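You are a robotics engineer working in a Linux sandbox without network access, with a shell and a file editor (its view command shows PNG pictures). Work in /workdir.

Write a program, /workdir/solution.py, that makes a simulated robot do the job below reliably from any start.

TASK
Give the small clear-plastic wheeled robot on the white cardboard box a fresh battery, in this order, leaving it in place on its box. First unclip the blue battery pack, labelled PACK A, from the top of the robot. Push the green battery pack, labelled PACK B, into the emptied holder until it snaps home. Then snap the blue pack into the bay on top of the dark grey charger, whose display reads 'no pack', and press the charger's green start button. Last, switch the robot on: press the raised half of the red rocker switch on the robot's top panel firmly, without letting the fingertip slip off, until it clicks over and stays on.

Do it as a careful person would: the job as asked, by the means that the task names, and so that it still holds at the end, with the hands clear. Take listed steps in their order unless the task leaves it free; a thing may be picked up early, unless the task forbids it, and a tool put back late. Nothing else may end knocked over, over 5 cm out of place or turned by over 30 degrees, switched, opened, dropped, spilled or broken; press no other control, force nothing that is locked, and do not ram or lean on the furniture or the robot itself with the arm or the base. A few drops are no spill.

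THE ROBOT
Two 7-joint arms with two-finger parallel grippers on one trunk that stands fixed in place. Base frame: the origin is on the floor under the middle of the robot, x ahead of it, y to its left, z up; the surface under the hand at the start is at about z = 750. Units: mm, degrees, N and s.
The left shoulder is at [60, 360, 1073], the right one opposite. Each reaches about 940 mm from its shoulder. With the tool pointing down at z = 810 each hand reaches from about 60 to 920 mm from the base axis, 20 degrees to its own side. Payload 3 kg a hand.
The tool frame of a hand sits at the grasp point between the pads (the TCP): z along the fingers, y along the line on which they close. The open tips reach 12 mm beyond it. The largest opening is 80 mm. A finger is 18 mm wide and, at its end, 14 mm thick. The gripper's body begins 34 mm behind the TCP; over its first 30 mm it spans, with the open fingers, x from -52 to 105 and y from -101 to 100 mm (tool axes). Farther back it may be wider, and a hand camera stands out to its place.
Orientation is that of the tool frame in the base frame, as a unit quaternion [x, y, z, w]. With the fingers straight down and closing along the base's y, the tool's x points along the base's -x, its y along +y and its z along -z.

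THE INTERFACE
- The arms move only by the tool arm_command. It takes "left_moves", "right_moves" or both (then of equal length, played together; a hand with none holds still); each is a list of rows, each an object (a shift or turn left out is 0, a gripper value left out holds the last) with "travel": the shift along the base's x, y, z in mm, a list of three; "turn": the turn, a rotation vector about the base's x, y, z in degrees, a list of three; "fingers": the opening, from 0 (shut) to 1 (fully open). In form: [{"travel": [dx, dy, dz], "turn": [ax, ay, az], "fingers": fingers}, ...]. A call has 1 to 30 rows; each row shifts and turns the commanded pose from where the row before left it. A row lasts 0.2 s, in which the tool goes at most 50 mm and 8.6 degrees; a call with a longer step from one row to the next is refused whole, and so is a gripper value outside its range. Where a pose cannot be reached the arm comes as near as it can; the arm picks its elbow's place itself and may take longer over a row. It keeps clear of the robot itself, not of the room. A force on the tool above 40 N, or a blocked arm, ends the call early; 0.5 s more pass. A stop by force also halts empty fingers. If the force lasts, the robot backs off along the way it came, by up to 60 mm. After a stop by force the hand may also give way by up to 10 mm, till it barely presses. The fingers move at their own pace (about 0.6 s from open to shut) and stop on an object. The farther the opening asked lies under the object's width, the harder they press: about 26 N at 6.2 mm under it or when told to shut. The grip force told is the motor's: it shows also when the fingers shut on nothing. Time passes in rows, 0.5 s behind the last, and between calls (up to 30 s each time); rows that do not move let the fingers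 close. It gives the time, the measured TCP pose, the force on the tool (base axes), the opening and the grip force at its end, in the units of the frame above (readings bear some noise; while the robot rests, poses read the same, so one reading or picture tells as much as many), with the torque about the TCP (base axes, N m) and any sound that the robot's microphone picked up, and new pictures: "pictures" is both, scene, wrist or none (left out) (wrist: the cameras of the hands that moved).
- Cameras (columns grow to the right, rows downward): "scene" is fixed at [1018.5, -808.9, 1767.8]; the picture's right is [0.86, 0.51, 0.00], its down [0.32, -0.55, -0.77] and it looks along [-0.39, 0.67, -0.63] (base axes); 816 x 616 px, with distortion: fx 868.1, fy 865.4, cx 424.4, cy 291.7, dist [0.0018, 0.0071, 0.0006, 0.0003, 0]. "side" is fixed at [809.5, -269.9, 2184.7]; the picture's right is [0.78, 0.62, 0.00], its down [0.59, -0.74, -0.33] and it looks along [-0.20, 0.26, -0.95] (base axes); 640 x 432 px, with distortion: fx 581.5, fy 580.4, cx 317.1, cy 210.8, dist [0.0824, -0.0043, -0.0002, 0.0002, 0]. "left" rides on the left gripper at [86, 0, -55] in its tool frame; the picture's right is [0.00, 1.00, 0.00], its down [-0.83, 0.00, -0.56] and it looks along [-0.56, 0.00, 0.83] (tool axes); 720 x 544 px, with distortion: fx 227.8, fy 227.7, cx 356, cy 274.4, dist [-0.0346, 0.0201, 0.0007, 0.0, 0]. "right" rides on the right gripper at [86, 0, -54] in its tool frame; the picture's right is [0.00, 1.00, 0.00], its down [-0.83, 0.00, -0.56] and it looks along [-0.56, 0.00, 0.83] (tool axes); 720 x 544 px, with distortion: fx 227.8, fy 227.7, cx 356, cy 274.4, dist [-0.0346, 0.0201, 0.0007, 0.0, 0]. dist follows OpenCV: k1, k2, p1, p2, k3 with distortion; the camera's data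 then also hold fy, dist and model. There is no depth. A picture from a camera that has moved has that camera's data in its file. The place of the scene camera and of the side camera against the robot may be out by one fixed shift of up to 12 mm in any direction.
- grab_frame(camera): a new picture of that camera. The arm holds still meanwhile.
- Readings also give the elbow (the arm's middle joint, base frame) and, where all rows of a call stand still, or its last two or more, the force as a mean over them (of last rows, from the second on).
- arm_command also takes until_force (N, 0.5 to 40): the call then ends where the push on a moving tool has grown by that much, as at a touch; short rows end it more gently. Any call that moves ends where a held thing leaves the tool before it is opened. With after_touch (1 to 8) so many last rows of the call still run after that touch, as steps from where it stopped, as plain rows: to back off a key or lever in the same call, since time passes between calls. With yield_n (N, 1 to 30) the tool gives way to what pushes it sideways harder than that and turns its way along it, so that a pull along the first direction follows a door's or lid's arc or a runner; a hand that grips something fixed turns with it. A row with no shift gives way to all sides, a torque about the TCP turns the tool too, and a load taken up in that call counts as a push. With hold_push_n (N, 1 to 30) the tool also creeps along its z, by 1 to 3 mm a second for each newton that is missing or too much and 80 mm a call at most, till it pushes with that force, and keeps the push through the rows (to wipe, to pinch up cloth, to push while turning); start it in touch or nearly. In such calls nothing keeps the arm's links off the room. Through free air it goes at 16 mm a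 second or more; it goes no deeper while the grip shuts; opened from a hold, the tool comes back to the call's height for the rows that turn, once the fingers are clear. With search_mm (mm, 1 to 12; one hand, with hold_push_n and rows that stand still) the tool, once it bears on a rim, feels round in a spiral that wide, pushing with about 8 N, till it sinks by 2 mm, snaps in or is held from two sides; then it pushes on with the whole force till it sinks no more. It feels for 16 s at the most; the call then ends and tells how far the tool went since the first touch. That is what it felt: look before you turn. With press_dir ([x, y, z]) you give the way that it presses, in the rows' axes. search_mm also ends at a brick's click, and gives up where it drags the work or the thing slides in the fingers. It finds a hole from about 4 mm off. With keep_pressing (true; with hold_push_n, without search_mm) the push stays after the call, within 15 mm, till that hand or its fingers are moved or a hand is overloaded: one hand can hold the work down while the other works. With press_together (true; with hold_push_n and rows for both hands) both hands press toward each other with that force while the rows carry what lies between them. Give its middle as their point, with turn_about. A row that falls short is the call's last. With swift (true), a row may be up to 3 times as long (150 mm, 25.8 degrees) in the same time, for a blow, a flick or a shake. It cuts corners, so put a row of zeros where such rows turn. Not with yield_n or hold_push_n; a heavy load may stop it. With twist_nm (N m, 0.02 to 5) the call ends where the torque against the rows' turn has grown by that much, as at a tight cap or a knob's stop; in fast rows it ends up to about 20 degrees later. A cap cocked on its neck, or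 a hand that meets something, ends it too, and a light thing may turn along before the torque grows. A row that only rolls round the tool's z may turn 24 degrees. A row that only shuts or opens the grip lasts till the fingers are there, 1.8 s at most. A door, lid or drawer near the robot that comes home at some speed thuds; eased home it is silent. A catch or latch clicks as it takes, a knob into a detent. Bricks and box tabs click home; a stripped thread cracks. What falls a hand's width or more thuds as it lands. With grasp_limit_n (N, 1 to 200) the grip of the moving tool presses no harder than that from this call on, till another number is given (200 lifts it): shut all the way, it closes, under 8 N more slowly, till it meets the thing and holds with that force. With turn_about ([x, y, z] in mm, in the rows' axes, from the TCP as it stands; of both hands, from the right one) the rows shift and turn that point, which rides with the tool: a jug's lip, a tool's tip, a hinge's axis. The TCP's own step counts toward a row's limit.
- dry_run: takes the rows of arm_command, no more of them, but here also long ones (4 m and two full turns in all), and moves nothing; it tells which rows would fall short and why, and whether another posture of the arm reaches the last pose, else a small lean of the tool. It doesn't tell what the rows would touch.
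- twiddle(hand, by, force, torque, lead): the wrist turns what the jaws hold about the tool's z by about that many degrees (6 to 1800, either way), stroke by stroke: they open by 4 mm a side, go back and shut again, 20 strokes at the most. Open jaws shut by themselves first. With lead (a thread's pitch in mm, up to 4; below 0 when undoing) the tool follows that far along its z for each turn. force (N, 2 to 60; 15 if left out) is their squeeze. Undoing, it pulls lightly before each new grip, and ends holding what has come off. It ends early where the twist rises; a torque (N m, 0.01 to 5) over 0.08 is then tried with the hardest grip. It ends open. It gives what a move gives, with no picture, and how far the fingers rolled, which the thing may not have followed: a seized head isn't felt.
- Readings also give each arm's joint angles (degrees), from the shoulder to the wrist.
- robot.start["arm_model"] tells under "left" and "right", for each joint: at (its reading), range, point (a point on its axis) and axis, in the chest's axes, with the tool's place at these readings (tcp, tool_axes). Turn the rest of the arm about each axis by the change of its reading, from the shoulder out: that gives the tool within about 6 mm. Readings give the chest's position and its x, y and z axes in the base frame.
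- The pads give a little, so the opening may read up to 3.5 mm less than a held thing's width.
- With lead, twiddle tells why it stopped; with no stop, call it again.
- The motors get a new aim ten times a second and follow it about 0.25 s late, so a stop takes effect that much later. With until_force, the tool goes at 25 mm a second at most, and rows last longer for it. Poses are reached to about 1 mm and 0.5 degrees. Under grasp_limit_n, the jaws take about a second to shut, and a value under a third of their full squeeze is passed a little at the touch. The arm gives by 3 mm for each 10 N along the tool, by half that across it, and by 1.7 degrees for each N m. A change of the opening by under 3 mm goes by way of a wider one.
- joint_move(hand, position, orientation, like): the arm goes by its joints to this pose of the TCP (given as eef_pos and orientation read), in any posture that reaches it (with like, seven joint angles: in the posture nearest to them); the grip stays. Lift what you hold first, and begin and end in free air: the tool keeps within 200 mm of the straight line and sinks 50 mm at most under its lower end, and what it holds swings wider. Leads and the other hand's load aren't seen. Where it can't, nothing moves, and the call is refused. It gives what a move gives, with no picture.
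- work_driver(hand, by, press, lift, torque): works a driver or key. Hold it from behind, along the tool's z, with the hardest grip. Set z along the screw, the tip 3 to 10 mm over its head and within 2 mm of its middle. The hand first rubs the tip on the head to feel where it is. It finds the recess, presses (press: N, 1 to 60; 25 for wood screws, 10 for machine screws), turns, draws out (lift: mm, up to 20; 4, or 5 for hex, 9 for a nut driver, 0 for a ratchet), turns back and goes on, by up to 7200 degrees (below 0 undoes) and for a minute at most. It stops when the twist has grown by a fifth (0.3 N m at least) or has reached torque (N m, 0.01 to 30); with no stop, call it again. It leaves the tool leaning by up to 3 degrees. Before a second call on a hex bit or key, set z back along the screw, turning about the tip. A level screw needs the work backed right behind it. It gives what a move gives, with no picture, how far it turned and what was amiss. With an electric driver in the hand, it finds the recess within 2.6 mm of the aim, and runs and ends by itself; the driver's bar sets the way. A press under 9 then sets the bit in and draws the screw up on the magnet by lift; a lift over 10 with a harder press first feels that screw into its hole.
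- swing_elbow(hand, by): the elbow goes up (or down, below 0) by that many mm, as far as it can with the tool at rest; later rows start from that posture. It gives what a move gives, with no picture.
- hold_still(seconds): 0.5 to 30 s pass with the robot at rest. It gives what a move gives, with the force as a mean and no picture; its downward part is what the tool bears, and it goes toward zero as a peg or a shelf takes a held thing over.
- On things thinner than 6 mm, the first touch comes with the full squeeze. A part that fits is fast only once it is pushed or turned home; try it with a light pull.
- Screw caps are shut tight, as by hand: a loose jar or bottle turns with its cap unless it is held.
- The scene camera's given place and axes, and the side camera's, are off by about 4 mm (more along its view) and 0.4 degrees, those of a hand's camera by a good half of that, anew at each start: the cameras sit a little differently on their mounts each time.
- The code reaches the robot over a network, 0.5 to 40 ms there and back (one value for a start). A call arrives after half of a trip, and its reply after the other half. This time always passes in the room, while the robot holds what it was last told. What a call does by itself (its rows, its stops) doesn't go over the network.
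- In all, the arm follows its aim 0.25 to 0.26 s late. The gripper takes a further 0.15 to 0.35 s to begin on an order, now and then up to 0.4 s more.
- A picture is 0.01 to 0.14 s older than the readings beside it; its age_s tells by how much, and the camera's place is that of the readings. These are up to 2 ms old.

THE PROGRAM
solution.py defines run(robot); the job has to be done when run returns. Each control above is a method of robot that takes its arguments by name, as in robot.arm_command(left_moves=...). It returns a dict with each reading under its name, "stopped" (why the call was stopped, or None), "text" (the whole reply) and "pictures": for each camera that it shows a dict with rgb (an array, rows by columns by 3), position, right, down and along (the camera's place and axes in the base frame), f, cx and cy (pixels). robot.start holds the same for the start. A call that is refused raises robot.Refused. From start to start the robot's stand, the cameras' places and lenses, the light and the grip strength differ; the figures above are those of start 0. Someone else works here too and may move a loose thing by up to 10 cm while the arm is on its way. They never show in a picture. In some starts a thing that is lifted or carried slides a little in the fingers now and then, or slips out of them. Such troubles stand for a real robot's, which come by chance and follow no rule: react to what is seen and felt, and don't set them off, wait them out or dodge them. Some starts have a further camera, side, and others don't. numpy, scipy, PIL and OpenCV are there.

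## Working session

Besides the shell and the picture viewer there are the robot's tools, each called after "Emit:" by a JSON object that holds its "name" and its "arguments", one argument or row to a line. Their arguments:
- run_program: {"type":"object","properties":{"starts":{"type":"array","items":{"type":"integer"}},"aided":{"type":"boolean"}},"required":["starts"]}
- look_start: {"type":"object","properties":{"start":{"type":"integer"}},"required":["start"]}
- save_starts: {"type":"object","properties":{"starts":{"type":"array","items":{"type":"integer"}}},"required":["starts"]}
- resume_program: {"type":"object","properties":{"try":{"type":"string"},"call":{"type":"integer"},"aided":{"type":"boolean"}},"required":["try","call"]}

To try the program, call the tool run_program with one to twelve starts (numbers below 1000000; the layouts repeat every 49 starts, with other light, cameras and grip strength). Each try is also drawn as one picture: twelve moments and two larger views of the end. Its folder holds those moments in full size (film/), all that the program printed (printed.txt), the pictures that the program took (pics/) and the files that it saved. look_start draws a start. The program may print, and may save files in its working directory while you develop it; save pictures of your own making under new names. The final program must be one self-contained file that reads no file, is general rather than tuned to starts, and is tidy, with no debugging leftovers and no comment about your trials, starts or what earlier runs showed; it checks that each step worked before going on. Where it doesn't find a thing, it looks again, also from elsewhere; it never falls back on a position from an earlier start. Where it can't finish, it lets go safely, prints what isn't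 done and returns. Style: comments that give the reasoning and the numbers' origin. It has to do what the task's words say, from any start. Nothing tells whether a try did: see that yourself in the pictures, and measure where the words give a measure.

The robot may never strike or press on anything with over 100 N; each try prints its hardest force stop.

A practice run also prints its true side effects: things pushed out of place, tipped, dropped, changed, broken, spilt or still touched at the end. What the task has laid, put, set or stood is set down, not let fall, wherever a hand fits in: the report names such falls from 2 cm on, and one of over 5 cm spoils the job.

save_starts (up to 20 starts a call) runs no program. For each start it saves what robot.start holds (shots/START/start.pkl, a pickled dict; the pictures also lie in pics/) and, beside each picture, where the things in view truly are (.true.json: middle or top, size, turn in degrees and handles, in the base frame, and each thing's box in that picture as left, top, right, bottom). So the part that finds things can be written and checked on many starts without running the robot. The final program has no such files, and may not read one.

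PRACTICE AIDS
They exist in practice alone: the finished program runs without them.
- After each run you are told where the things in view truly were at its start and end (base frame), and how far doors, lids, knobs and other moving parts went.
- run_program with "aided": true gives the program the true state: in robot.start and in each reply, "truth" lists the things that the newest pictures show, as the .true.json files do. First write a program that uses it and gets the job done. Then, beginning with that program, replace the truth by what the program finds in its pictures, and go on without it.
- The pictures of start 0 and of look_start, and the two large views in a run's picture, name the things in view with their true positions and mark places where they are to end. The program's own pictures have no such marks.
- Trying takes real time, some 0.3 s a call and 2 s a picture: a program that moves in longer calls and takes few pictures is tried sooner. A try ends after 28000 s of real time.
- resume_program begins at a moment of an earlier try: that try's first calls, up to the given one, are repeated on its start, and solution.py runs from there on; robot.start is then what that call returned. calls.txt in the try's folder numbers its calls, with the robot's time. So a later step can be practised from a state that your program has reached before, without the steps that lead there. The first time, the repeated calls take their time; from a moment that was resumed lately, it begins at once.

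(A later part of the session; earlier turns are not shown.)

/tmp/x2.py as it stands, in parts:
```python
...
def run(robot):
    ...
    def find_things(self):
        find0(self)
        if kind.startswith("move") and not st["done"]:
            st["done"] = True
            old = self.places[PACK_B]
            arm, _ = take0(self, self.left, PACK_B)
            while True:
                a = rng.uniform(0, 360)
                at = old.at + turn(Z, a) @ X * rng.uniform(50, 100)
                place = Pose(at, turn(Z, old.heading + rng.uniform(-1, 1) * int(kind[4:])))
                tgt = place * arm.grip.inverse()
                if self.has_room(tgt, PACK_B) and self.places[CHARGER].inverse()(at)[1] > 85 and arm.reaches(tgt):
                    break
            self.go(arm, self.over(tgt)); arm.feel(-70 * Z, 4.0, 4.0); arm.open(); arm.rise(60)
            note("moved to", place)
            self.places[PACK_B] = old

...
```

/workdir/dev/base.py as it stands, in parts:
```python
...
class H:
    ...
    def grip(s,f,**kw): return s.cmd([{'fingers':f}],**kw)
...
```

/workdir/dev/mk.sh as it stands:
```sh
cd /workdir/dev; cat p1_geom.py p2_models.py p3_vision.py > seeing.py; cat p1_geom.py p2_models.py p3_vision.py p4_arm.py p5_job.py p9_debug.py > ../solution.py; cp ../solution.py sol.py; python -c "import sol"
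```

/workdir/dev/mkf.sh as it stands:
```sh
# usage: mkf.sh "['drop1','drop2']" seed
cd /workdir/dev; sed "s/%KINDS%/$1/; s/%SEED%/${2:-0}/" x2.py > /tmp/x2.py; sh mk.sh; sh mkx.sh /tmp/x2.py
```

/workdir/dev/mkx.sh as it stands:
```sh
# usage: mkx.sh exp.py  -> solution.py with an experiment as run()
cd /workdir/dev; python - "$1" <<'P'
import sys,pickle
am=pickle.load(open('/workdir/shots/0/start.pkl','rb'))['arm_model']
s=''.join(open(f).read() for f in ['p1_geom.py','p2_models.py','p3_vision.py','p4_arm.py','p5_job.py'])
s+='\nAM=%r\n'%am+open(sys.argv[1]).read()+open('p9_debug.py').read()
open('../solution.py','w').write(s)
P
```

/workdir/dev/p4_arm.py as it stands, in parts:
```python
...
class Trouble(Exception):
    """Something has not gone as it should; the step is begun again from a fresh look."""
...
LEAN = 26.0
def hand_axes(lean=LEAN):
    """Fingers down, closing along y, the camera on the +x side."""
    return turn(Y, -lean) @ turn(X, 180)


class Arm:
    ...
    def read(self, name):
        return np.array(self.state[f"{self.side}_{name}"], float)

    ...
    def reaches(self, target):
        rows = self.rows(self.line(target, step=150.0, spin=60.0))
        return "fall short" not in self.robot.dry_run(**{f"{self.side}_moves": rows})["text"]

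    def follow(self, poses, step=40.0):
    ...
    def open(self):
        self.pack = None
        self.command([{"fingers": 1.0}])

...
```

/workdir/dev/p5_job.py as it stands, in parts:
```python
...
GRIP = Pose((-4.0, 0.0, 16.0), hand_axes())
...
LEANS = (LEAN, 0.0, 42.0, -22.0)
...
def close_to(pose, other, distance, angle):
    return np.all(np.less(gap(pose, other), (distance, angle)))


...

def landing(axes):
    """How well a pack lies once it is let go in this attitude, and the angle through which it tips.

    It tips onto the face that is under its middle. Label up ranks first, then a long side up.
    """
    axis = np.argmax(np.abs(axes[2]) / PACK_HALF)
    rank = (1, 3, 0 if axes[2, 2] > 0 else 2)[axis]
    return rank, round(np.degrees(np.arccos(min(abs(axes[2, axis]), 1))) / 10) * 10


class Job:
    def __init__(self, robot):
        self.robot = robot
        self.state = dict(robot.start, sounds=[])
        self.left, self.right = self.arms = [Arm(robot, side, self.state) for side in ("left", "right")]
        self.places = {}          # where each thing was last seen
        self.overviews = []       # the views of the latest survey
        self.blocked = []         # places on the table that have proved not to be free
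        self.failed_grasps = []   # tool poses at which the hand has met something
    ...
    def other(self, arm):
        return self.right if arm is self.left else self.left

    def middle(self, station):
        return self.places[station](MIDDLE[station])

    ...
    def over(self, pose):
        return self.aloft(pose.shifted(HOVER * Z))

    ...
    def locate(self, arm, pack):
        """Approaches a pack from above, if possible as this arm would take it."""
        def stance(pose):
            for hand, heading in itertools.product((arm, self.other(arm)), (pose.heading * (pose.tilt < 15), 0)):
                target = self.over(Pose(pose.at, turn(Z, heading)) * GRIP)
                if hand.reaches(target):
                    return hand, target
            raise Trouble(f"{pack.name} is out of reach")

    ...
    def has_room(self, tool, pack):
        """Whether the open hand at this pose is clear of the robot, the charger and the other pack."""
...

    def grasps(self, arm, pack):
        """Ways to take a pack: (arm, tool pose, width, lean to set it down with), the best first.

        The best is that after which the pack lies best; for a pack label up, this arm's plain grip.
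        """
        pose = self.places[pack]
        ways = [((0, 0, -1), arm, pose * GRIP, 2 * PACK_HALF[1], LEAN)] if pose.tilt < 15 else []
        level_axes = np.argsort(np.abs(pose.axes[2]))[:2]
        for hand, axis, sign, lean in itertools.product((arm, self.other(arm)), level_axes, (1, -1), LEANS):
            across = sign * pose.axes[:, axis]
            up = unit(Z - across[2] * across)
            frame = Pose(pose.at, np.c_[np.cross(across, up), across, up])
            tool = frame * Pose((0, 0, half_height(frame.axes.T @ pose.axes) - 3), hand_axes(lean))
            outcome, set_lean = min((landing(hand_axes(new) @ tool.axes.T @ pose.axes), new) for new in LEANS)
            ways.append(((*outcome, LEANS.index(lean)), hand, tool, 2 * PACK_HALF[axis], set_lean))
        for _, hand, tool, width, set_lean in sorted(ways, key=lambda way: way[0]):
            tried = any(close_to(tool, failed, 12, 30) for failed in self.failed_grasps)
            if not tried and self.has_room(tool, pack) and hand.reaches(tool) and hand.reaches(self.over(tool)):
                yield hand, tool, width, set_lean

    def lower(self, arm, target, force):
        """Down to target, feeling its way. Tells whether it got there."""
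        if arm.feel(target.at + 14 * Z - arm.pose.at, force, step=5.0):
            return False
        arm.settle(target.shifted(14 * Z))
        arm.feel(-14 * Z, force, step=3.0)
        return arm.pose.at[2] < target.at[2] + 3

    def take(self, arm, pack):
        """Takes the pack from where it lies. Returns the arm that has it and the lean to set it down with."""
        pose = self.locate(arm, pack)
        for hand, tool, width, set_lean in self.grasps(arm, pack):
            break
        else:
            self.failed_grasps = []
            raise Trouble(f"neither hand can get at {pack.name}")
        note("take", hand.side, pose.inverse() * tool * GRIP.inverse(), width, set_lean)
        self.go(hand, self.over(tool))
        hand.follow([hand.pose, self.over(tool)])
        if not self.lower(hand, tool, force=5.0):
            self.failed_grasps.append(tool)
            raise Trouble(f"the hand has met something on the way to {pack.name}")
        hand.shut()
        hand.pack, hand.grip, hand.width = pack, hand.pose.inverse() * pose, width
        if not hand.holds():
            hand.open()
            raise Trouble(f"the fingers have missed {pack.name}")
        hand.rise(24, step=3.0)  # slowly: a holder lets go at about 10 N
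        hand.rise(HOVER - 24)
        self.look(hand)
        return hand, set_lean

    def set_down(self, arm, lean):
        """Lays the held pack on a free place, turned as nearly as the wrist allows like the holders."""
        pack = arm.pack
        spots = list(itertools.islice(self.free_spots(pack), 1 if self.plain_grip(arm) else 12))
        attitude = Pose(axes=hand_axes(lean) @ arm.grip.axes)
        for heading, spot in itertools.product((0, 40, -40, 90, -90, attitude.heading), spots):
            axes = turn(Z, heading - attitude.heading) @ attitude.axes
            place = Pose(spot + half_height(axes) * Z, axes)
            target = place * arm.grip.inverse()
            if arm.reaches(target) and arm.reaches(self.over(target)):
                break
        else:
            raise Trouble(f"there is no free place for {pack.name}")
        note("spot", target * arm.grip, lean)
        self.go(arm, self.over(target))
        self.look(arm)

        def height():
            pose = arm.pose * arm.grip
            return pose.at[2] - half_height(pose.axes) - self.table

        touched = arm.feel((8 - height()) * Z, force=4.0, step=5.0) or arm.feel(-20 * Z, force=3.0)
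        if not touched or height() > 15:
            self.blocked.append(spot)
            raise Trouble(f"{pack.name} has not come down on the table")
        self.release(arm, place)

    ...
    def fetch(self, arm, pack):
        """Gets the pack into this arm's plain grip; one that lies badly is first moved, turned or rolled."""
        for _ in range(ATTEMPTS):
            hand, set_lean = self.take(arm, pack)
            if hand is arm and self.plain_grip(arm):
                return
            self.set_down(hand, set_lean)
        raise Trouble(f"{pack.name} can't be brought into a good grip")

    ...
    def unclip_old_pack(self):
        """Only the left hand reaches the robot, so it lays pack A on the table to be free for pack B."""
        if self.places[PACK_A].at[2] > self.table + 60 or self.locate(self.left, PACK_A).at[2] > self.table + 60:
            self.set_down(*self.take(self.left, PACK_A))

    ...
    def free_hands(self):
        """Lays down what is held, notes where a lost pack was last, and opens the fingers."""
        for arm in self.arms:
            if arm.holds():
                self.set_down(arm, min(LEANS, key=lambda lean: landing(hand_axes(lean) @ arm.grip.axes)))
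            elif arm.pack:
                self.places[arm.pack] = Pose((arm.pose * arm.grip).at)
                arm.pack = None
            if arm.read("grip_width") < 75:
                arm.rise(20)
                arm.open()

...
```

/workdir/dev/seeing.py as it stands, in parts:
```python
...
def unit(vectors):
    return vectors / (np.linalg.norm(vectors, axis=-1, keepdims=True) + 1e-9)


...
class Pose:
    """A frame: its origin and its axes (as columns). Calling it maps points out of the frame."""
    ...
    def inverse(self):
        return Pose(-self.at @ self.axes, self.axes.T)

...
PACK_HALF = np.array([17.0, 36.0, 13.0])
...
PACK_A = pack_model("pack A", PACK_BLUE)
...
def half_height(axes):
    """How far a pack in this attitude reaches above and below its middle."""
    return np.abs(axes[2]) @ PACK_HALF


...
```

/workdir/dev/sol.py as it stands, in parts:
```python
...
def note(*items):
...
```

Emit:
{"name": "run_program", "arguments": {
  "starts": [5],
  "aided": true
}}

```text
start 5: the program ran to its end; ended at 16 s after 13 calls; force stops 0; side effects: none; picture: runs/031_start5/film.png
truly, at the start (base frame, mm): wheeled chassis middle [781.0, 288.0, 857.0], turned -90.0 degrees; pack charger middle [562.0, -200.0, 774.0], turned -90.0 degrees; charger start button middle [533.0, -239.0, 785.0], slid to -0.0 (shut 0.0, open 2.0); chassis power switch middle [758.0, 316.0, 924.0], turned to -12.0 degrees (shut -12.0, open 12.0); roller button middle [754.0, 296.0, 922.0], slid to -0.0 (shut 0.0, open 2.0); speed dial middle [757.0, 250.0, 928.0], turned to 0.0 degrees (shut 0.0, open 270.0); kick button middle [754.0, 276.0, 922.0], slid to -0.0 (shut 0.0, open 2.0)
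truly, at the end (base frame, mm): wheeled chassis middle [781.0, 288.0, 857.0], turned -90.0 degrees; pack charger middle [562.0, -200.0, 774.0], turned -90.0 degrees; charger start button middle [533.0, -239.0, 785.0], slid to -0.0 (shut 0.0, open 2.0); chassis power switch middle [758.0, 316.0, 924.0], turned to -12.0 degrees (shut -12.0, open 12.0); blue spare wheel middle [510.0, 415.0, 758.0], turned -90.0 degrees; orange ball middle [525.0, 280.0, 785.0], turned -90.0 degrees; board on its block middle [510.0, -390.0, 757.0], turned -90.0 degrees; soldering iron middle [601.0, -530.0, 791.0], turned 0.0 degrees; pack charger plug middle [690.0, -360.0, 835.0], turned -90.0 degrees; white spare wheel middle [535.0, 490.0, 758.0], turned -90.0 degrees; roller button middle [754.0, 296.0, 922.0], slid to -0.0 (shut 0.0, open 2.0); kick button middle [754.0, 276.0, 922.0], slid to -0.0 (shut 0.0, open 2.0); motor lead middle [491.0, -293.0, 751.0], turned -65.0 degrees; parts dish middle [525.0, 280.0, 767.0], turned -90.0 degrees; wooden gear middle [708.0, 331.0, 837.0], turned to 0.0 degrees (shut 0.0, open 360.0); speed dial middle [757.0, 250.0, 928.0], turned to 0.0 degrees (shut 0.0, open 270.0)
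truly, parts that move: charger start button slides from 0 (shut) to 2 (open) mm: -0 at the start, -0 to -0 on the way, -0 at the end; chassis power switch turns from -12 (shut) to 12 (open) degrees: -12 at the start, -12 to -12 on the way, -12 at the end; roller button slides from 0 (shut) to 2 (open) mm: -0 at the start, -0 to -0 on the way, -0 at the end; speed dial turns from 0 (shut) to 270 (open) degrees: 0 at the start, 0 to 0 on the way, 0 at the end; kick button slides from 0 (shut) to 2 (open) mm: -0 at the start, -0 to -0 on the way, -0 at the end; soldering switch turns from -12 (shut) to 12 (open) degrees: -12 at the start, -12 to -12 on the way, -12 at the end; heat dial turns from 0 (shut) to 270 (open) degrees: 135 at the start, 135 to 135 on the way, 135 at the end; second spoked wheel turns from 0 (shut) to 360 (open) degrees: -0 at the start, -0 to -0 on the way, -0 at the end
right (560, 17, 780) 4 right hand would fall short: row 3, 4 (row 3: the arm would meet the other arm; short by 140.0 mm and 0.0 degrees; no clear posture reaches the last pose from here; it does with the tool turned by [-10.0, -11.0, -5.0] degrees about the base axes)
right (770, -100, 780) 4 every row is in reach
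right (420, 100, 780) 5 right hand would fall short: row 4, 5 (row 4: the arm would meet the other arm; short by 117.0 mm and 0.0 degrees; no clear posture reaches the last pose from here; it does with the tool turned by [14.0, 0.0, 7.0] degrees about the base axes)
right (900, 300, 780) 7 right hand would fall short: row 3, 4, 5, 6, 7 (row 3: the arm would meet the other arm; short by 90.0 mm and 0.0 degrees; no clear posture reaches the last pose from here)
left (820, -200, 780) 3 left hand would fall short: row 3 (row 3: the arm is stretched; short by 95.0 mm and 0.0 degrees; no clear posture reaches the last pose from here)
left (300, 100, 780) 3 every row is in reach
right (560, 17, 780) 4 every row is in reach
right (770, -100, 780) 4 every row is in reach
right (420, 100, 780) 5 every row is in reach
right (900, 300, 780) 7 right hand would fall short: row 6, 7 (row 6: the arm is stretched; short by 96.0 mm and 0.0 degrees; no clear posture reaches the last pose from here)
```

```bash
cd /workdir/dev; python - <<'E'
p=open('p4_arm.py').read()
p=p.replace('''        return "fall short" not in self.robot.dry_run(**{f"{self.side}_moves": rows})["text"]
''','''        text = self.robot.dry_run(**{f"{self.side}_moves": rows})["text"]
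        if "other arm" in text:  # which will make way; a hand that points down is 90 mm short of the full 940
            return np.linalg.norm(target.at - self.shoulder) < 850
        return "fall short" not in text
''')
open('p4_arm.py','w').write(p)
p=open('p5_job.py').read()
a=p.index('def landing('); b=p.index('class Job')
p=p[:a]+'''def landing(grip):
    """How well a pack in this grip can be laid down, as (rank, tipping angle), and the hand's lean for that.

    Let go, a pack tips onto the face that is under its middle. Label up ranks first, then a long side up.
    """
    def outcome(lean):
        up = (hand_axes(lean) @ grip.axes)[2]
        axis = np.argmax(np.abs(up) / PACK_HALF)
        tipping = np.degrees(np.arccos(min(abs(up[axis]), 1)))
        return (1, 3, 0 if up[2] > 0 else 2)[axis], round(tipping / 10) * 10

    lean = min(np.arange(min(LEANS), max(LEANS) + 1, 4), key=lambda lean: (outcome(lean), abs(lean - LEAN)))
    return outcome(lean), lean


'''+p[b:]
a=p.index('    def grasps('); b=p.index('    def lower(')
p=p[:a]+'''    def grasps(self, arm, pack):
        """Ways to take a pack: (arm, tool pose, the pack's width between the fingers), the best first.

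        The best is that after which the pack lies best; for a pack label up, this arm's plain grip.
        """
        pose = self.places[pack]
        ways = [(((0, 0), -1), arm, pose * GRIP, 2 * PACK_HALF[1])] if pose.tilt < 15 else []
        level_axes = np.argsort(np.abs(pose.axes[2]))[:2]
        for hand, axis, sign, lean in itertools.product((arm, self.other(arm)), level_axes, (1, -1), LEANS):
            across = sign * pose.axes[:, axis]
            up = unit(Z - across[2] * across)
            frame = Pose(pose.at, np.c_[np.cross(across, up), across, up])
            tool = frame * Pose((0, 0, half_height(frame.axes.T @ pose.axes) - 3), hand_axes(lean))
            ways.append(((landing(tool.inverse() * pose)[0], LEANS.index(lean)), hand, tool, 2 * PACK_HALF[axis]))
        for _, hand, tool, width in sorted(ways, key=lambda way: way[0]):
            tried = any(close_to(tool, failed, 12, 30) for failed in self.failed_grasps)
            if not tried and self.has_room(tool, pack) and hand.reaches(tool) and hand.reaches(self.over(tool)):
                yield hand, tool, width

'''+p[b:]
p=p.replace('''        """Takes the pack from where it lies. Returns the arm that has it and the lean to set it down with."""
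        pose = self.locate(arm, pack)
        for hand, tool, width, set_lean in self.grasps(arm, pack):
            break
        else:
            self.failed_grasps = []
            raise Trouble(f"neither hand can get at {pack.name}")
        note("take", hand.side, pose.inverse() * tool * GRIP.inverse(), width, set_lean)''','''        """Takes the pack from where it lies, with this arm if it can. Returns the arm that has it."""
        pose = self.locate(arm, pack)
        hand, tool, width = next(self.grasps(arm, pack), (None, None, None))
        if hand is None:
            self.failed_grasps = []
            raise Trouble(f"neither hand can get at {pack.name}")
        note("take", hand.side, pose.inverse() * tool * GRIP.inverse(), width)''')
p=p.replace("        return hand, set_lean\n","        return hand\n")
p=p.replace("def set_down(self, arm, lean):","def set_down(self, arm):")
p=p.replace("        pack = arm.pack\n        spots =","        pack, lean = arm.pack, landing(arm.grip)[1]\n        spots =")
p=p.replace("hand, set_lean = self.take(arm, pack)","hand = self.take(arm, pack)").replace("self.set_down(hand, set_lean)","self.set_down(hand)")
p=p.replace("self.set_down(*self.take(self.left, PACK_A))","self.set_down(self.take(self.left, PACK_A))")
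p=p.replace("self.set_down(arm, min(LEANS, key=lambda lean: landing(hand_axes(lean) @ arm.grip.axes)))","self.set_down(arm)")
open('p5_job.py','w').write(p)
p=open('x2.py').read()
p=p.replace("arm, _ = take0(","arm = take0(")
open('x2.py','w').write(p)
E
grep -n "set_lean" p5_job.py; sh mkf.sh "['slide1','slide2','slide3','drop1','drop2','drop3']" 2
```

```text
(no output)
```

Emit:
{"name": "run_program", "arguments": {
  "starts": [5,6,7,8,9,10,11,12],
  "aided": true
}}

```text
start 5: the program ran to its end; ended at 279 s after 267 calls; force stops 0; side effects: none; picture: runs/032_start5/film.png
truly, at the start (base frame, mm): wheeled chassis middle [781.0, 288.0, 857.0], turned -90.0 degrees; pack charger middle [562.0, -200.0, 774.0], turned -90.0 degrees; charger start button middle [533.0, -239.0, 785.0], slid to -0.0 (shut 0.0, open 2.0); chassis power switch middle [758.0, 316.0, 924.0], turned to -12.0 degrees (shut -12.0, open 12.0); roller button middle [754.0, 296.0, 922.0], slid to -0.0 (shut 0.0, open 2.0); speed dial middle [757.0, 250.0, 928.0], turned to 0.0 degrees (shut 0.0, open 270.0); kick button middle [754.0, 276.0, 922.0], slid to -0.0 (shut 0.0, open 2.0)
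truly, at the end (base frame, mm): wheeled chassis middle [782.0, 287.0, 857.0], turned -90.0 degrees; pack charger middle [562.0, -200.0, 774.0], turned -90.0 degrees; charger start button middle [533.0, -239.0, 785.0], slid to -0.0 (shut 0.0, open 2.0); chassis power switch middle [759.0, 315.0, 924.0], turned to 12.0 degrees (shut -12.0, open 12.0); blue spare wheel middle [510.0, 415.0, 758.0], turned -90.0 degrees; orange ball middle [525.0, 280.0, 785.0], turned -90.0 degrees; board on its block middle [510.0, -390.0, 757.0], turned -90.0 degrees; soldering iron middle [601.0, -530.0, 791.0], turned 0.0 degrees; pack charger plug middle [690.0, -360.0, 835.0], turned -90.0 degrees; white spare wheel middle [535.0, 490.0, 758.0], turned -90.0 degrees; roller button middle [755.0, 295.0, 922.0], slid to -0.0 (shut 0.0, open 2.0); motor lead middle [491.0, -293.0, 751.0], turned -65.0 degrees; kick button middle [755.0, 275.0, 922.0], slid to -0.0 (shut 0.0, open 2.0); parts dish middle [525.0, 280.0, 767.0], turned -90.0 degrees; wooden gear middle [709.0, 331.0, 837.0], turned to -0.0 degrees (shut 0.0, open 360.0); speed dial middle [758.0, 249.0, 928.0], turned to 0.0 degrees (shut 0.0, open 270.0)
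truly, parts that move: charger start button slides from 0 (shut) to 2 (open) mm: -0 at the start, -0 to 2 on the way, -0 at the end; chassis power switch turns from -12 (shut) to 12 (open) degrees: -12 at the start, -12 to 12 on the way, 12 at the end; roller button slides from 0 (shut) to 2 (open) mm: -0 at the start, -0 to -0 on the way, -0 at the end; speed dial turns from 0 (shut) to 270 (open) degrees: 0 at the start, 0 to 0 on the way, 0 at the end; kick button slides from 0 (shut) to 2 (open) mm: -0 at the start, -0 to -0 on the way, -0 at the end; soldering switch turns from -12 (shut) to 12 (open) degrees: -12 at the start, -12 to -12 on the way, -12 at the end; heat dial turns from 0 (shut) to 270 (open) degrees: 135 at the start, 135 to 135 on the way, 135 at the end; zero button slides from 0 (shut) to 2 (open) mm: -0 at the start, -0 to -0 on the way, -0 at the end
FAULT slide1
Trouble: pack B has slid in the fingers.
Trouble: pack B has slid in the fingers.
Done: pack B is in the robot, pack A is charging and the robot is on.

start 6: the program ran to its end; ended at 112 s after 82 calls; force stops 0; side effects: pack b tipped; picture: runs/032_start6/film.png
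truly, at the start (base frame, mm): wheeled chassis middle [881.0, 238.0, 857.0], turned -90.0 degrees; pack charger middle [662.0, -250.0, 774.0], turned -90.0 degrees; charger start button middle [633.0, -289.0, 785.0], slid to -0.0 (shut 0.0, open 2.0); chassis power switch middle [858.0, 266.0, 924.0], turned to -12.0 degrees (shut -12.0, open 12.0)
truly, at the end (base frame, mm): wheeled chassis middle [881.0, 238.0, 857.0], turned -90.0 degrees; pack charger middle [662.0, -250.0, 774.0], turned -90.0 degrees; charger start button middle [633.0, -289.0, 785.0], slid to -0.0 (shut 0.0, open 2.0); chassis power switch middle [858.0, 266.0, 924.0], turned to -12.0 degrees (shut -12.0, open 12.0); board on its block middle [610.0, -440.0, 757.0], turned -90.0 degrees; blue spare wheel middle [610.0, 365.0, 758.0], turned -90.0 degrees; motor lead middle [591.0, -343.0, 751.0], turned -65.0 degrees; white spare wheel middle [635.0, 440.0, 758.0], turned -90.0 degrees; orange ball middle [625.0, 230.0, 785.0], turned -90.0 degrees; soldering iron middle [701.0, -580.0, 791.0], turned 0.0 degrees; pack charger plug middle [790.0, -410.0, 835.0], turned -90.0 degrees; parts dish middle [625.0, 230.0, 767.0], turned -90.0 degrees
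truly, parts that move: charger start button slides from 0 (shut) to 2 (open) mm: -0 at the start, -0 to -0 on the way, -0 at the end; chassis power switch turns from -12 (shut) to 12 (open) degrees: -12 at the start, -12 to -12 on the way, -12 at the end; speed dial turns from 0 (shut) to 270 (open) degrees: 0 at the start, 0 to 0 on the way, 0 at the end; kick button slides from 0 (shut) to 2 (open) mm: -0 at the start, -0 to -0 on the way, -0 at the end; roller button slides from 0 (shut) to 2 (open) mm: -0 at the start, -0 to -0 on the way, -0 at the end; zero button slides from 0 (shut) to 2 (open) mm: -0 at the start, -0 to -0 on the way, -0 at the end; wooden gear turns from 0 (shut) to 360 (open) degrees: 0 at the start, 0 to 0 on the way, 0 at the end; dribbler roller turns from 0 (shut) to 360 (open) degrees: -0 at the start, -0 to -0 on the way, -0 at the end
FAULT drop2
Trouble: pack B is not between the fingers.
Trouble: neither hand can get at pack B.
Trouble: neither hand can get at pack B.
Trouble: neither hand can get at pack B.
Trouble: neither hand can get at pack B.
Trouble: neither hand can get at pack B.
Not done: snapping pack B into the robot; snapping pack A into the charger; starting the charger; switching the robot on; taking the hands clear.

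start 7: the program ran to its end; ended at 209 s after 170 calls; force stops 0; side effects: none; picture: runs/032_start7/film.png
truly, at the start (base frame, mm): wheeled chassis middle [881.0, 288.0, 857.0], turned -90.0 degrees; pack charger middle [662.0, -200.0, 774.0], turned -90.0 degrees; charger start button middle [633.0, -239.0, 785.0], slid to -0.0 (shut 0.0, open 2.0); chassis power switch middle [858.0, 316.0, 924.0], turned to -12.0 degrees (shut -12.0, open 12.0)
truly, at the end (base frame, mm): wheeled chassis middle [882.0, 288.0, 857.0], turned -90.0 degrees; pack charger middle [661.0, -200.0, 774.0], turned -90.0 degrees; charger start button middle [632.0, -239.0, 785.0], slid to -0.0 (shut 0.0, open 2.0); chassis power switch middle [859.0, 316.0, 924.0], turned to 12.0 degrees (shut -12.0, open 12.0); blue spare wheel middle [610.0, 415.0, 758.0], turned -90.0 degrees; board on its block middle [610.0, -390.0, 757.0], turned -90.0 degrees; orange ball middle [625.0, 280.0, 785.0], turned -90.0 degrees; white spare wheel middle [635.0, 490.0, 758.0], turned -90.0 degrees; motor lead middle [591.0, -293.0, 751.0], turned -65.0 degrees; soldering iron middle [701.0, -530.0, 791.0], turned 0.0 degrees; parts dish middle [625.0, 280.0, 767.0], turned -90.0 degrees; pack charger plug middle [790.0, -360.0, 835.0], turned -90.0 degrees; soldering switch middle [630.0, -698.0, 829.0], turned to -12.0 degrees (shut -12.0, open 12.0)
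truly, parts that move: charger start button slides from 0 (shut) to 2 (open) mm: -0 at the start, -0 to 2 on the way, -0 at the end; chassis power switch turns from -12 (shut) to 12 (open) degrees: -12 at the start, -12 to 12 on the way, 12 at the end; soldering switch turns from -12 (shut) to 12 (open) degrees: -12 at the start, -12 to -12 on the way, -12 at the end; speed dial turns from 0 (shut) to 270 (open) degrees: 0 at the start, 0 to 0 on the way, 0 at the end; kick button slides from 0 (shut) to 2 (open) mm: -0 at the start, -0 to -0 on the way, -0 at the end; roller button slides from 0 (shut) to 2 (open) mm: -0 at the start, -0 to -0 on the way, -0 at the end; zero button slides from 0 (shut) to 2 (open) mm: -0 at the start, -0 to -0 on the way, -0 at the end; dribbler roller turns from 0 (shut) to 360 (open) degrees: -0 at the start, -0 to -0 on the way, -0 at the end
FAULT slide3
Done: pack B is in the robot, pack A is charging and the robot is on.

start 8: the program ran to its end; ended at 191 s after 121 calls; force stops 0; side effects: none; picture: runs/032_start8/film.png
truly, at the start (base frame, mm): wheeled chassis middle [831.0, 338.0, 857.0], turned -90.0 degrees; pack charger middle [612.0, -150.0, 774.0], turned -90.0 degrees; charger start button middle [583.0, -189.0, 785.0], slid to -0.0 (shut 0.0, open 2.0); chassis power switch middle [808.0, 366.0, 924.0], turned to -12.0 degrees (shut -12.0, open 12.0); orange ball middle [575.0, 330.0, 785.0], turned -90.0 degrees; wheel brush middle [570.0, 225.0, 767.0], turned -10.0 degrees; speed dial middle [807.0, 300.0, 928.0], turned to 0.0 degrees (shut 0.0, open 270.0)
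truly, at the end (base frame, mm): wheeled chassis middle [832.0, 337.0, 857.0], turned -90.0 degrees; pack charger middle [612.0, -150.0, 774.0], turned -90.0 degrees; charger start button middle [583.0, -189.0, 785.0], slid to -0.0 (shut 0.0, open 2.0); chassis power switch middle [809.0, 366.0, 924.0], turned to 12.0 degrees (shut -12.0, open 12.0); orange ball middle [575.0, 330.0, 785.0], turned -90.0 degrees; soldering iron middle [651.0, -480.0, 791.0], turned 0.0 degrees; blue spare wheel middle [560.0, 465.0, 758.0], turned -90.0 degrees; board on its block middle [560.0, -340.0, 757.0], turned -90.0 degrees; parts dish middle [575.0, 330.0, 767.0], turned -90.0 degrees; soldering switch middle [580.0, -648.0, 829.0], turned to -12.0 degrees (shut -12.0, open 12.0); white spare wheel middle [585.0, 540.0, 758.0], turned -90.0 degrees; roller button middle [805.0, 346.0, 922.0], slid to -0.0 (shut 0.0, open 2.0); pack charger plug middle [740.0, -310.0, 835.0], turned -90.0 degrees; wheel brush middle [570.0, 225.0, 767.0], turned -10.0 degrees; motor lead middle [541.0, -243.0, 751.0], turned -65.0 degrees; kick button middle [805.0, 326.0, 922.0], slid to -0.0 (shut 0.0, open 2.0)
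truly, parts that move: charger start button slides from 0 (shut) to 2 (open) mm: -0 at the start, -0 to 2 on the way, -0 at the end; chassis power switch turns from -12 (shut) to 12 (open) degrees: -12 at the start, -12 to 12 on the way, 12 at the end; speed dial turns from 0 (shut) to 270 (open) degrees: 0 at the start, 0 to 0 on the way, 0 at the end; soldering switch turns from -12 (shut) to 12 (open) degrees: -12 at the start, -12 to -12 on the way, -12 at the end; heat dial turns from 0 (shut) to 270 (open) degrees: 135 at the start, 135 to 135 on the way, 135 at the end; kick button slides from 0 (shut) to 2 (open) mm: -0 at the start, -0 to -0 on the way, -0 at the end; roller button slides from 0 (shut) to 2 (open) mm: -0 at the start, -0 to -0 on the way, -0 at the end; zero button slides from 0 (shut) to 2 (open) mm: -0 at the start, -0 to -0 on the way, -0 at the end
FAULT slide2
Done: pack B is in the robot, pack A is charging and the robot is on.

start 9: the program ran to its end; ended at 99 s after 63 calls; force stops 0; side effects: none; picture: runs/032_start9/film.png
truly, at the start (base frame, mm): wheeled chassis middle [831.0, 288.0, 857.0], turned -90.0 degrees; pack charger middle [612.0, -200.0, 774.0], turned -90.0 degrees; charger start button middle [583.0, -239.0, 785.0], slid to -0.0 (shut 0.0, open 2.0); chassis power switch middle [808.0, 316.0, 924.0], turned to -12.0 degrees (shut -12.0, open 12.0); roller button middle [804.0, 296.0, 922.0], slid to -0.0 (shut 0.0, open 2.0); kick button middle [804.0, 276.0, 922.0], slid to -0.0 (shut 0.0, open 2.0); speed dial middle [807.0, 250.0, 928.0], turned to 0.0 degrees (shut 0.0, open 270.0); pack charger plug middle [740.0, -360.0, 835.0], turned -90.0 degrees; orange ball middle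 [575.0, 280.0, 785.0], turned -90.0 degrees; zero button middle [836.0, 312.0, 922.0], slid to -0.0 (shut 0.0, open 2.0); wooden gear middle [758.0, 331.0, 837.0], turned to 0.0 degrees (shut 0.0, open 360.0)
truly, at the end (base frame, mm): wheeled chassis middle [831.0, 288.0, 857.0], turned -90.0 degrees; pack charger middle [612.0, -200.0, 774.0], turned -90.0 degrees; charger start button middle [583.0, -239.0, 785.0], slid to -0.0 (shut 0.0, open 2.0); chassis power switch middle [808.0, 316.0, 924.0], turned to -12.0 degrees (shut -12.0, open 12.0); blue spare wheel middle [560.0, 415.0, 758.0], turned -90.0 degrees; board on its block middle [560.0, -390.0, 757.0], turned -90.0 degrees; orange ball middle [575.0, 280.0, 785.0], turned -90.0 degrees; soldering iron middle [651.0, -530.0, 791.0], turned 0.0 degrees; white spare wheel middle [585.0, 490.0, 758.0], turned -90.0 degrees; motor lead middle [541.0, -293.0, 751.0], turned -65.0 degrees; parts dish middle [575.0, 280.0, 767.0], turned -90.0 degrees; pack charger plug middle [740.0, -360.0, 835.0], turned -90.0 degrees; roller button middle [804.0, 296.0, 922.0], slid to -0.0 (shut 0.0, open 2.0); wooden gear middle [758.0, 331.0, 837.0], turned to -0.0 degrees (shut 0.0, open 360.0); kick button middle [804.0, 276.0, 922.0], slid to -0.0 (shut 0.0, open 2.0); soldering switch middle [580.0, -698.0, 829.0], turned to -12.0 degrees (shut -12.0, open 12.0)
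truly, parts that move: charger start button slides from 0 (shut) to 2 (open) mm: -0 at the start, -0 to -0 on the way, -0 at the end; chassis power switch turns from -12 (shut) to 12 (open) degrees: -12 at the start, -12 to -12 on the way, -12 at the end; roller button slides from 0 (shut) to 2 (open) mm: -0 at the start, -0 to -0 on the way, -0 at the end; kick button slides from 0 (shut) to 2 (open) mm: -0 at the start, -0 to -0 on the way, -0 at the end; speed dial turns from 0 (shut) to 270 (open) degrees: 0 at the start, 0 to 0 on the way, 0 at the end; zero button slides from 0 (shut) to 2 (open) mm: -0 at the start, -0 to -0 on the way, -0 at the end; wooden gear turns from 0 (shut) to 360 (open) degrees: 0 at the start, 0 to 0 on the way, -0 at the end; soldering switch turns from -12 (shut) to 12 (open) degrees: -12 at the start, -12 to -12 on the way, -12 at the end
FAULT drop2
Trouble: pack B is not between the fingers.
Trouble: neither hand can get at pack B.
Trouble: neither hand can get at pack B.
Trouble: neither hand can get at pack B.
Trouble: neither hand can get at pack B.
Trouble: neither hand can get at pack B.
Not done: snapping pack B into the robot; snapping pack A into the charger; starting the charger; switching the robot on; taking the hands clear.

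start 10: the program ran to its end; ended at 148 s after 131 calls; force stops 0; side effects: pack b tipped; picture: runs/032_start10/film.png
truly, at the start (base frame, mm): wheeled chassis middle [781.0, 288.0, 857.0], turned -90.0 degrees; pack charger middle [562.0, -200.0, 774.0], turned -90.0 degrees; charger start button middle [533.0, -239.0, 785.0], slid to -0.0 (shut 0.0, open 2.0); chassis power switch middle [758.0, 316.0, 924.0], turned to -12.0 degrees (shut -12.0, open 12.0); roller button middle [754.0, 296.0, 922.0], slid to -0.0 (shut 0.0, open 2.0); kick button middle [754.0, 276.0, 922.0], slid to -0.0 (shut 0.0, open 2.0); speed dial middle [757.0, 250.0, 928.0], turned to 0.0 degrees (shut 0.0, open 270.0); zero button middle [786.0, 312.0, 922.0], slid to -0.0 (shut 0.0, open 2.0); pack charger plug middle [690.0, -360.0, 835.0], turned -90.0 degrees; battery pack middle [824.0, 282.0, 930.0], turned -90.0 degrees
truly, at the end (base frame, mm): wheeled chassis middle [781.0, 288.0, 857.0], turned -90.0 degrees; pack charger middle [562.0, -200.0, 774.0], turned -90.0 degrees; charger start button middle [533.0, -239.0, 785.0], slid to -0.0 (shut 0.0, open 2.0); chassis power switch middle [758.0, 316.0, 924.0], turned to -12.0 degrees (shut -12.0, open 12.0); blue spare wheel middle [510.0, 415.0, 758.0], turned -90.0 degrees; orange ball middle [525.0, 280.0, 785.0], turned -90.0 degrees; board on its block middle [510.0, -390.0, 757.0], turned -90.0 degrees; pack charger plug middle [690.0, -360.0, 835.0], turned -90.0 degrees; soldering iron middle [601.0, -530.0, 791.0], turned 0.0 degrees; white spare wheel middle [535.0, 490.0, 758.0], turned -90.0 degrees; roller button middle [754.0, 296.0, 922.0], slid to -0.0 (shut 0.0, open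 2.0); kick button middle [754.0, 276.0, 922.0], slid to -0.0 (shut 0.0, open 2.0); motor lead middle [491.0, -293.0, 751.0], turned -65.0 degrees; parts dish middle [525.0, 280.0, 767.0], turned -90.0 degrees; wooden gear middle [708.0, 331.0, 837.0], turned to -0.0 degrees (shut 0.0, open 360.0); speed dial middle [757.0, 250.0, 928.0], turned to 0.0 degrees (shut 0.0, open 270.0)
truly, parts that move: charger start button slides from 0 (shut) to 2 (open) mm: -0 at the start, -0 to -0 on the way, -0 at the end; chassis power switch turns from -12 (shut) to 12 (open) degrees: -12 at the start, -12 to -12 on the way, -12 at the end; roller button slides from 0 (shut) to 2 (open) mm: -0 at the start, -0 to -0 on the way, -0 at the end; kick button slides from 0 (shut) to 2 (open) mm: -0 at the start, -0 to -0 on the way, -0 at the end; speed dial turns from 0 (shut) to 270 (open) degrees: 0 at the start, 0 to 0 on the way, 0 at the end; zero button slides from 0 (shut) to 2 (open) mm: -0 at the start, -0 to -0 on the way, -0 at the end; soldering switch turns from -12 (shut) to 12 (open) degrees: -12 at the start, -12 to -12 on the way, -12 at the end; dribbler roller turns from 0 (shut) to 360 (open) degrees: -0 at the start, -0 to -0 on the way, 0 at the end
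FAULT drop3
Trouble: pack B has slid in the fingers.
Trouble: pack B is not between the fingers.
Trouble: neither hand can get at pack B.
Trouble: neither hand can get at pack B.
Trouble: neither hand can get at pack B.
Trouble: neither hand can get at pack B.
Not done: snapping pack B into the robot; snapping pack A into the charger; starting the charger; switching the robot on; taking the hands clear.

start 11: the program ran to its end; ended at 214 s after 179 calls; force stops 0; side effects: none; picture: runs/032_start11/film.png
truly, at the start (base frame, mm): wheeled chassis middle [881.0, 238.0, 857.0], turned -90.0 degrees; pack charger middle [662.0, -250.0, 774.0], turned -90.0 degrees; charger start button middle [633.0, -289.0, 785.0], slid to -0.0 (shut 0.0, open 2.0); chassis power switch middle [858.0, 266.0, 924.0], turned to -12.0 degrees (shut -12.0, open 12.0)
truly, at the end (base frame, mm): wheeled chassis middle [881.0, 237.0, 857.0], turned -90.0 degrees; pack charger middle [661.0, -250.0, 774.0], turned -90.0 degrees; charger start button middle [632.0, -289.0, 785.0], slid to -0.0 (shut 0.0, open 2.0); chassis power switch middle [858.0, 265.0, 924.0], turned to 12.0 degrees (shut -12.0, open 12.0); blue spare wheel middle [610.0, 365.0, 758.0], turned -90.0 degrees; board on its block middle [610.0, -440.0, 757.0], turned -90.0 degrees; motor lead middle [591.0, -343.0, 751.0], turned -65.0 degrees; white spare wheel middle [635.0, 440.0, 758.0], turned -90.0 degrees; orange ball middle [625.0, 230.0, 785.0], turned -90.0 degrees; battery pack middle [686.0, -250.0, 800.0], turned -90.0 degrees; soldering iron middle [701.0, -580.0, 791.0], turned 0.0 degrees; pack charger plug middle [790.0, -410.0, 835.0], turned -90.0 degrees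; parts dish middle [625.0, 230.0, 767.0], turned -90.0 degrees
truly, parts that move: charger start button slides from 0 (shut) to 2 (open) mm: -0 at the start, -0 to 2 on the way, -0 at the end; chassis power switch turns from -12 (shut) to 12 (open) degrees: -12 at the start, -12 to 12 on the way, 12 at the end; speed dial turns from 0 (shut) to 270 (open) degrees: 0 at the start, 0 to 0 on the way, 0 at the end; kick button slides from 0 (shut) to 2 (open) mm: -0 at the start, -0 to -0 on the way, -0 at the end; roller button slides from 0 (shut) to 2 (open) mm: -0 at the start, -0 to -0 on the way, -0 at the end; zero button slides from 0 (shut) to 2 (open) mm: -0 at the start, -0 to -0 on the way, -0 at the end; wooden gear turns from 0 (shut) to 360 (open) degrees: 0 at the start, 0 to 0 on the way, 0 at the end; dribbler roller turns from 0 (shut) to 360 (open) degrees: -0 at the start, -0 to -0 on the way, 0 at the end
FAULT slide2
Done: pack B is in the robot, pack A is charging and the robot is on.

start 12: the program ran to its end; ended at 253 s after 168 calls; force stops 0; side effects: none; picture: runs/032_start12/film.png
truly, at the start (base frame, mm): wheeled chassis middle [881.0, 288.0, 857.0], turned -90.0 degrees; pack charger middle [662.0, -200.0, 774.0], turned -90.0 degrees; charger start button middle [633.0, -239.0, 785.0], slid to -0.0 (shut 0.0, open 2.0); chassis power switch middle [858.0, 316.0, 924.0], turned to -12.0 degrees (shut -12.0, open 12.0); spare battery pack middle [625.0, -65.0, 763.0], turned -66.0 degrees; pack charger plug middle [790.0, -360.0, 835.0], turned -90.0 degrees; motor lead middle [591.0, -293.0, 751.0], turned -65.0 degrees
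truly, at the end (base frame, mm): wheeled chassis middle [882.0, 287.0, 857.0], turned -90.0 degrees; pack charger middle [662.0, -200.0, 774.0], turned -90.0 degrees; charger start button middle [633.0, -239.0, 785.0], slid to -0.0 (shut 0.0, open 2.0); chassis power switch middle [859.0, 315.0, 924.0], turned to 12.0 degrees (shut -12.0, open 12.0); blue spare wheel middle [610.0, 415.0, 758.0], turned -90.0 degrees; board on its block middle [610.0, -390.0, 757.0], turned -90.0 degrees; orange ball middle [625.0, 280.0, 785.0], turned -90.0 degrees; motor lead middle [591.0, -293.0, 751.0], turned -65.0 degrees; white spare wheel middle [635.0, 490.0, 758.0], turned -90.0 degrees; soldering iron middle [701.0, -530.0, 791.0], turned 0.0 degrees; parts dish middle [625.0, 280.0, 767.0], turned -90.0 degrees; pack charger plug middle [790.0, -360.0, 835.0], turned -90.0 degrees; soldering switch middle [630.0, -698.0, 829.0], turned to -12.0 degrees (shut -12.0, open 12.0)
truly, parts that move: charger start button slides from 0 (shut) to 2 (open) mm: -0 at the start, -0 to 2 on the way, -0 at the end; chassis power switch turns from -12 (shut) to 12 (open) degrees: -12 at the start, -12 to 12 on the way, 12 at the end; soldering switch turns from -12 (shut) to 12 (open) degrees: -12 at the start, -12 to -12 on the way, -12 at the end; speed dial turns from 0 (shut) to 270 (open) degrees: 0 at the start, 0 to 0 on the way, 0 at the end; kick button slides from 0 (shut) to 2 (open) mm: -0 at the start, -0 to -0 on the way, -0 at the end; roller button slides from 0 (shut) to 2 (open) mm: -0 at the start, -0 to -0 on the way, -0 at the end; zero button slides from 0 (shut) to 2 (open) mm: -0 at the start, -0 to -0 on the way, -0 at the end; dribbler roller turns from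 0 (shut) to 360 (open) degrees: -0 at the start, -0 to -0 on the way, -0 at the end
FAULT drop2
Trouble: pack B is not between the fingers.
Trouble: the charger's display does not show charging.
Trouble: the charger's display does not show charging.
Done: pack B is in the robot, pack A is charging and the robot is on.
```

```bash
cd /workdir; ls; ls dev; ls runs | tail -30; wc -l dev/p*.py; cat dev/mk.sh dev/mkf.sh dev/sm.sh
```

```text
dev
pics
runs
shots
solution.py
start0
ba.py
base.py
cal.py
dbg.py
lg.py
mk.sh
mkf.sh
mkx.sh
p0.py
p1_geom.py
p2_models.py
p3_vision.py
p4_arm.py
p5_job.py
p9_debug.py
rp.py
seeing.py
sm.sh
sol.py
t1.py
t10.py
t11.py
t12.py
t13.py
t14.py
t15.py
t16.py
t17.py
t18.py
t2.py
t3.py
t4.py
t5.py
t6.py
t7.py
t8.py
t9.py
vis.py
x1.py
x2.py
x3.py
x4.py
023_start777777
023_start900013
024_start512345
025_start512345
026_start118
026_start31338
026_start512345
027_start31338
028_start31338
029_start20457
029_start31338
029_start47001
029_start512345
029_start777777
029_start900013
030_start0
030_start1
030_start2
030_start3
030_start4
030_start5
031_start5
032_start10
032_start11
032_start12
032_start5
032_start6
032_start7
032_start8
032_start9
   60 dev/p0.py
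   60 dev/p1_geom.py
  170 dev/p2_models.py
  226 dev/p3_vision.py
  161 dev/p4_arm.py
  527 dev/p5_job.py
   50 dev/p9_debug.py
 1254 total
cd /workdir/dev; cat p1_geom.py p2_models.py p3_vision.py > seeing.py; cat p1_geom.py p2_models.py p3_vision.py p4_arm.py p5_job.py p9_debug.py > ../solution.py; cp ../solution.py sol.py; python -c "import sol"
# usage: mkf.sh "['drop1','drop2']" seed
cd /workdir/dev; sed "s/%KINDS%/$1/; s/%SEED%/${2:-0}/" x2.py > /tmp/x2.py; sh mk.sh; sh mkx.sh /tmp/x2.py
# summary of runs: sm.sh 016
cd /workdir/runs; for r in $1_*; do echo "== $r $(tail -1 $r/printed.txt | cut -c1-60)"; grep -E "Trouble|Traceback|Error|stopped|thud|left the|broke" $r/log.txt | cut -c1-200; echo "   let: $(grep ^lettering $r/log.txt | awk '{printf "%s ",$2}') clicks: $(grep -o 'click' $r/log.txt | wc -l) takes: $(grep -c ^take $r/log.txt) surveys: $(grep -c ^survey $r/log.txt) appr: $(grep -c ^approach $r/log.txt) in1: $(grep -c ^in1 $r/log.txt) seated: $(grep ^seated $r/log.txt | sed -E 's/seated //; s/ r\[.*//' | tr -d "' " | tr '\n' ' ') maxheld: $(grep ^held $r/log.txt | tr -d '[],r' | awk '{for(i=3;i<=8;i++){a=$i<0?-$i:$i; if(a>m)m=a}; if(!q||$2<q)q=$2} END{print m, q}')"; done
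```

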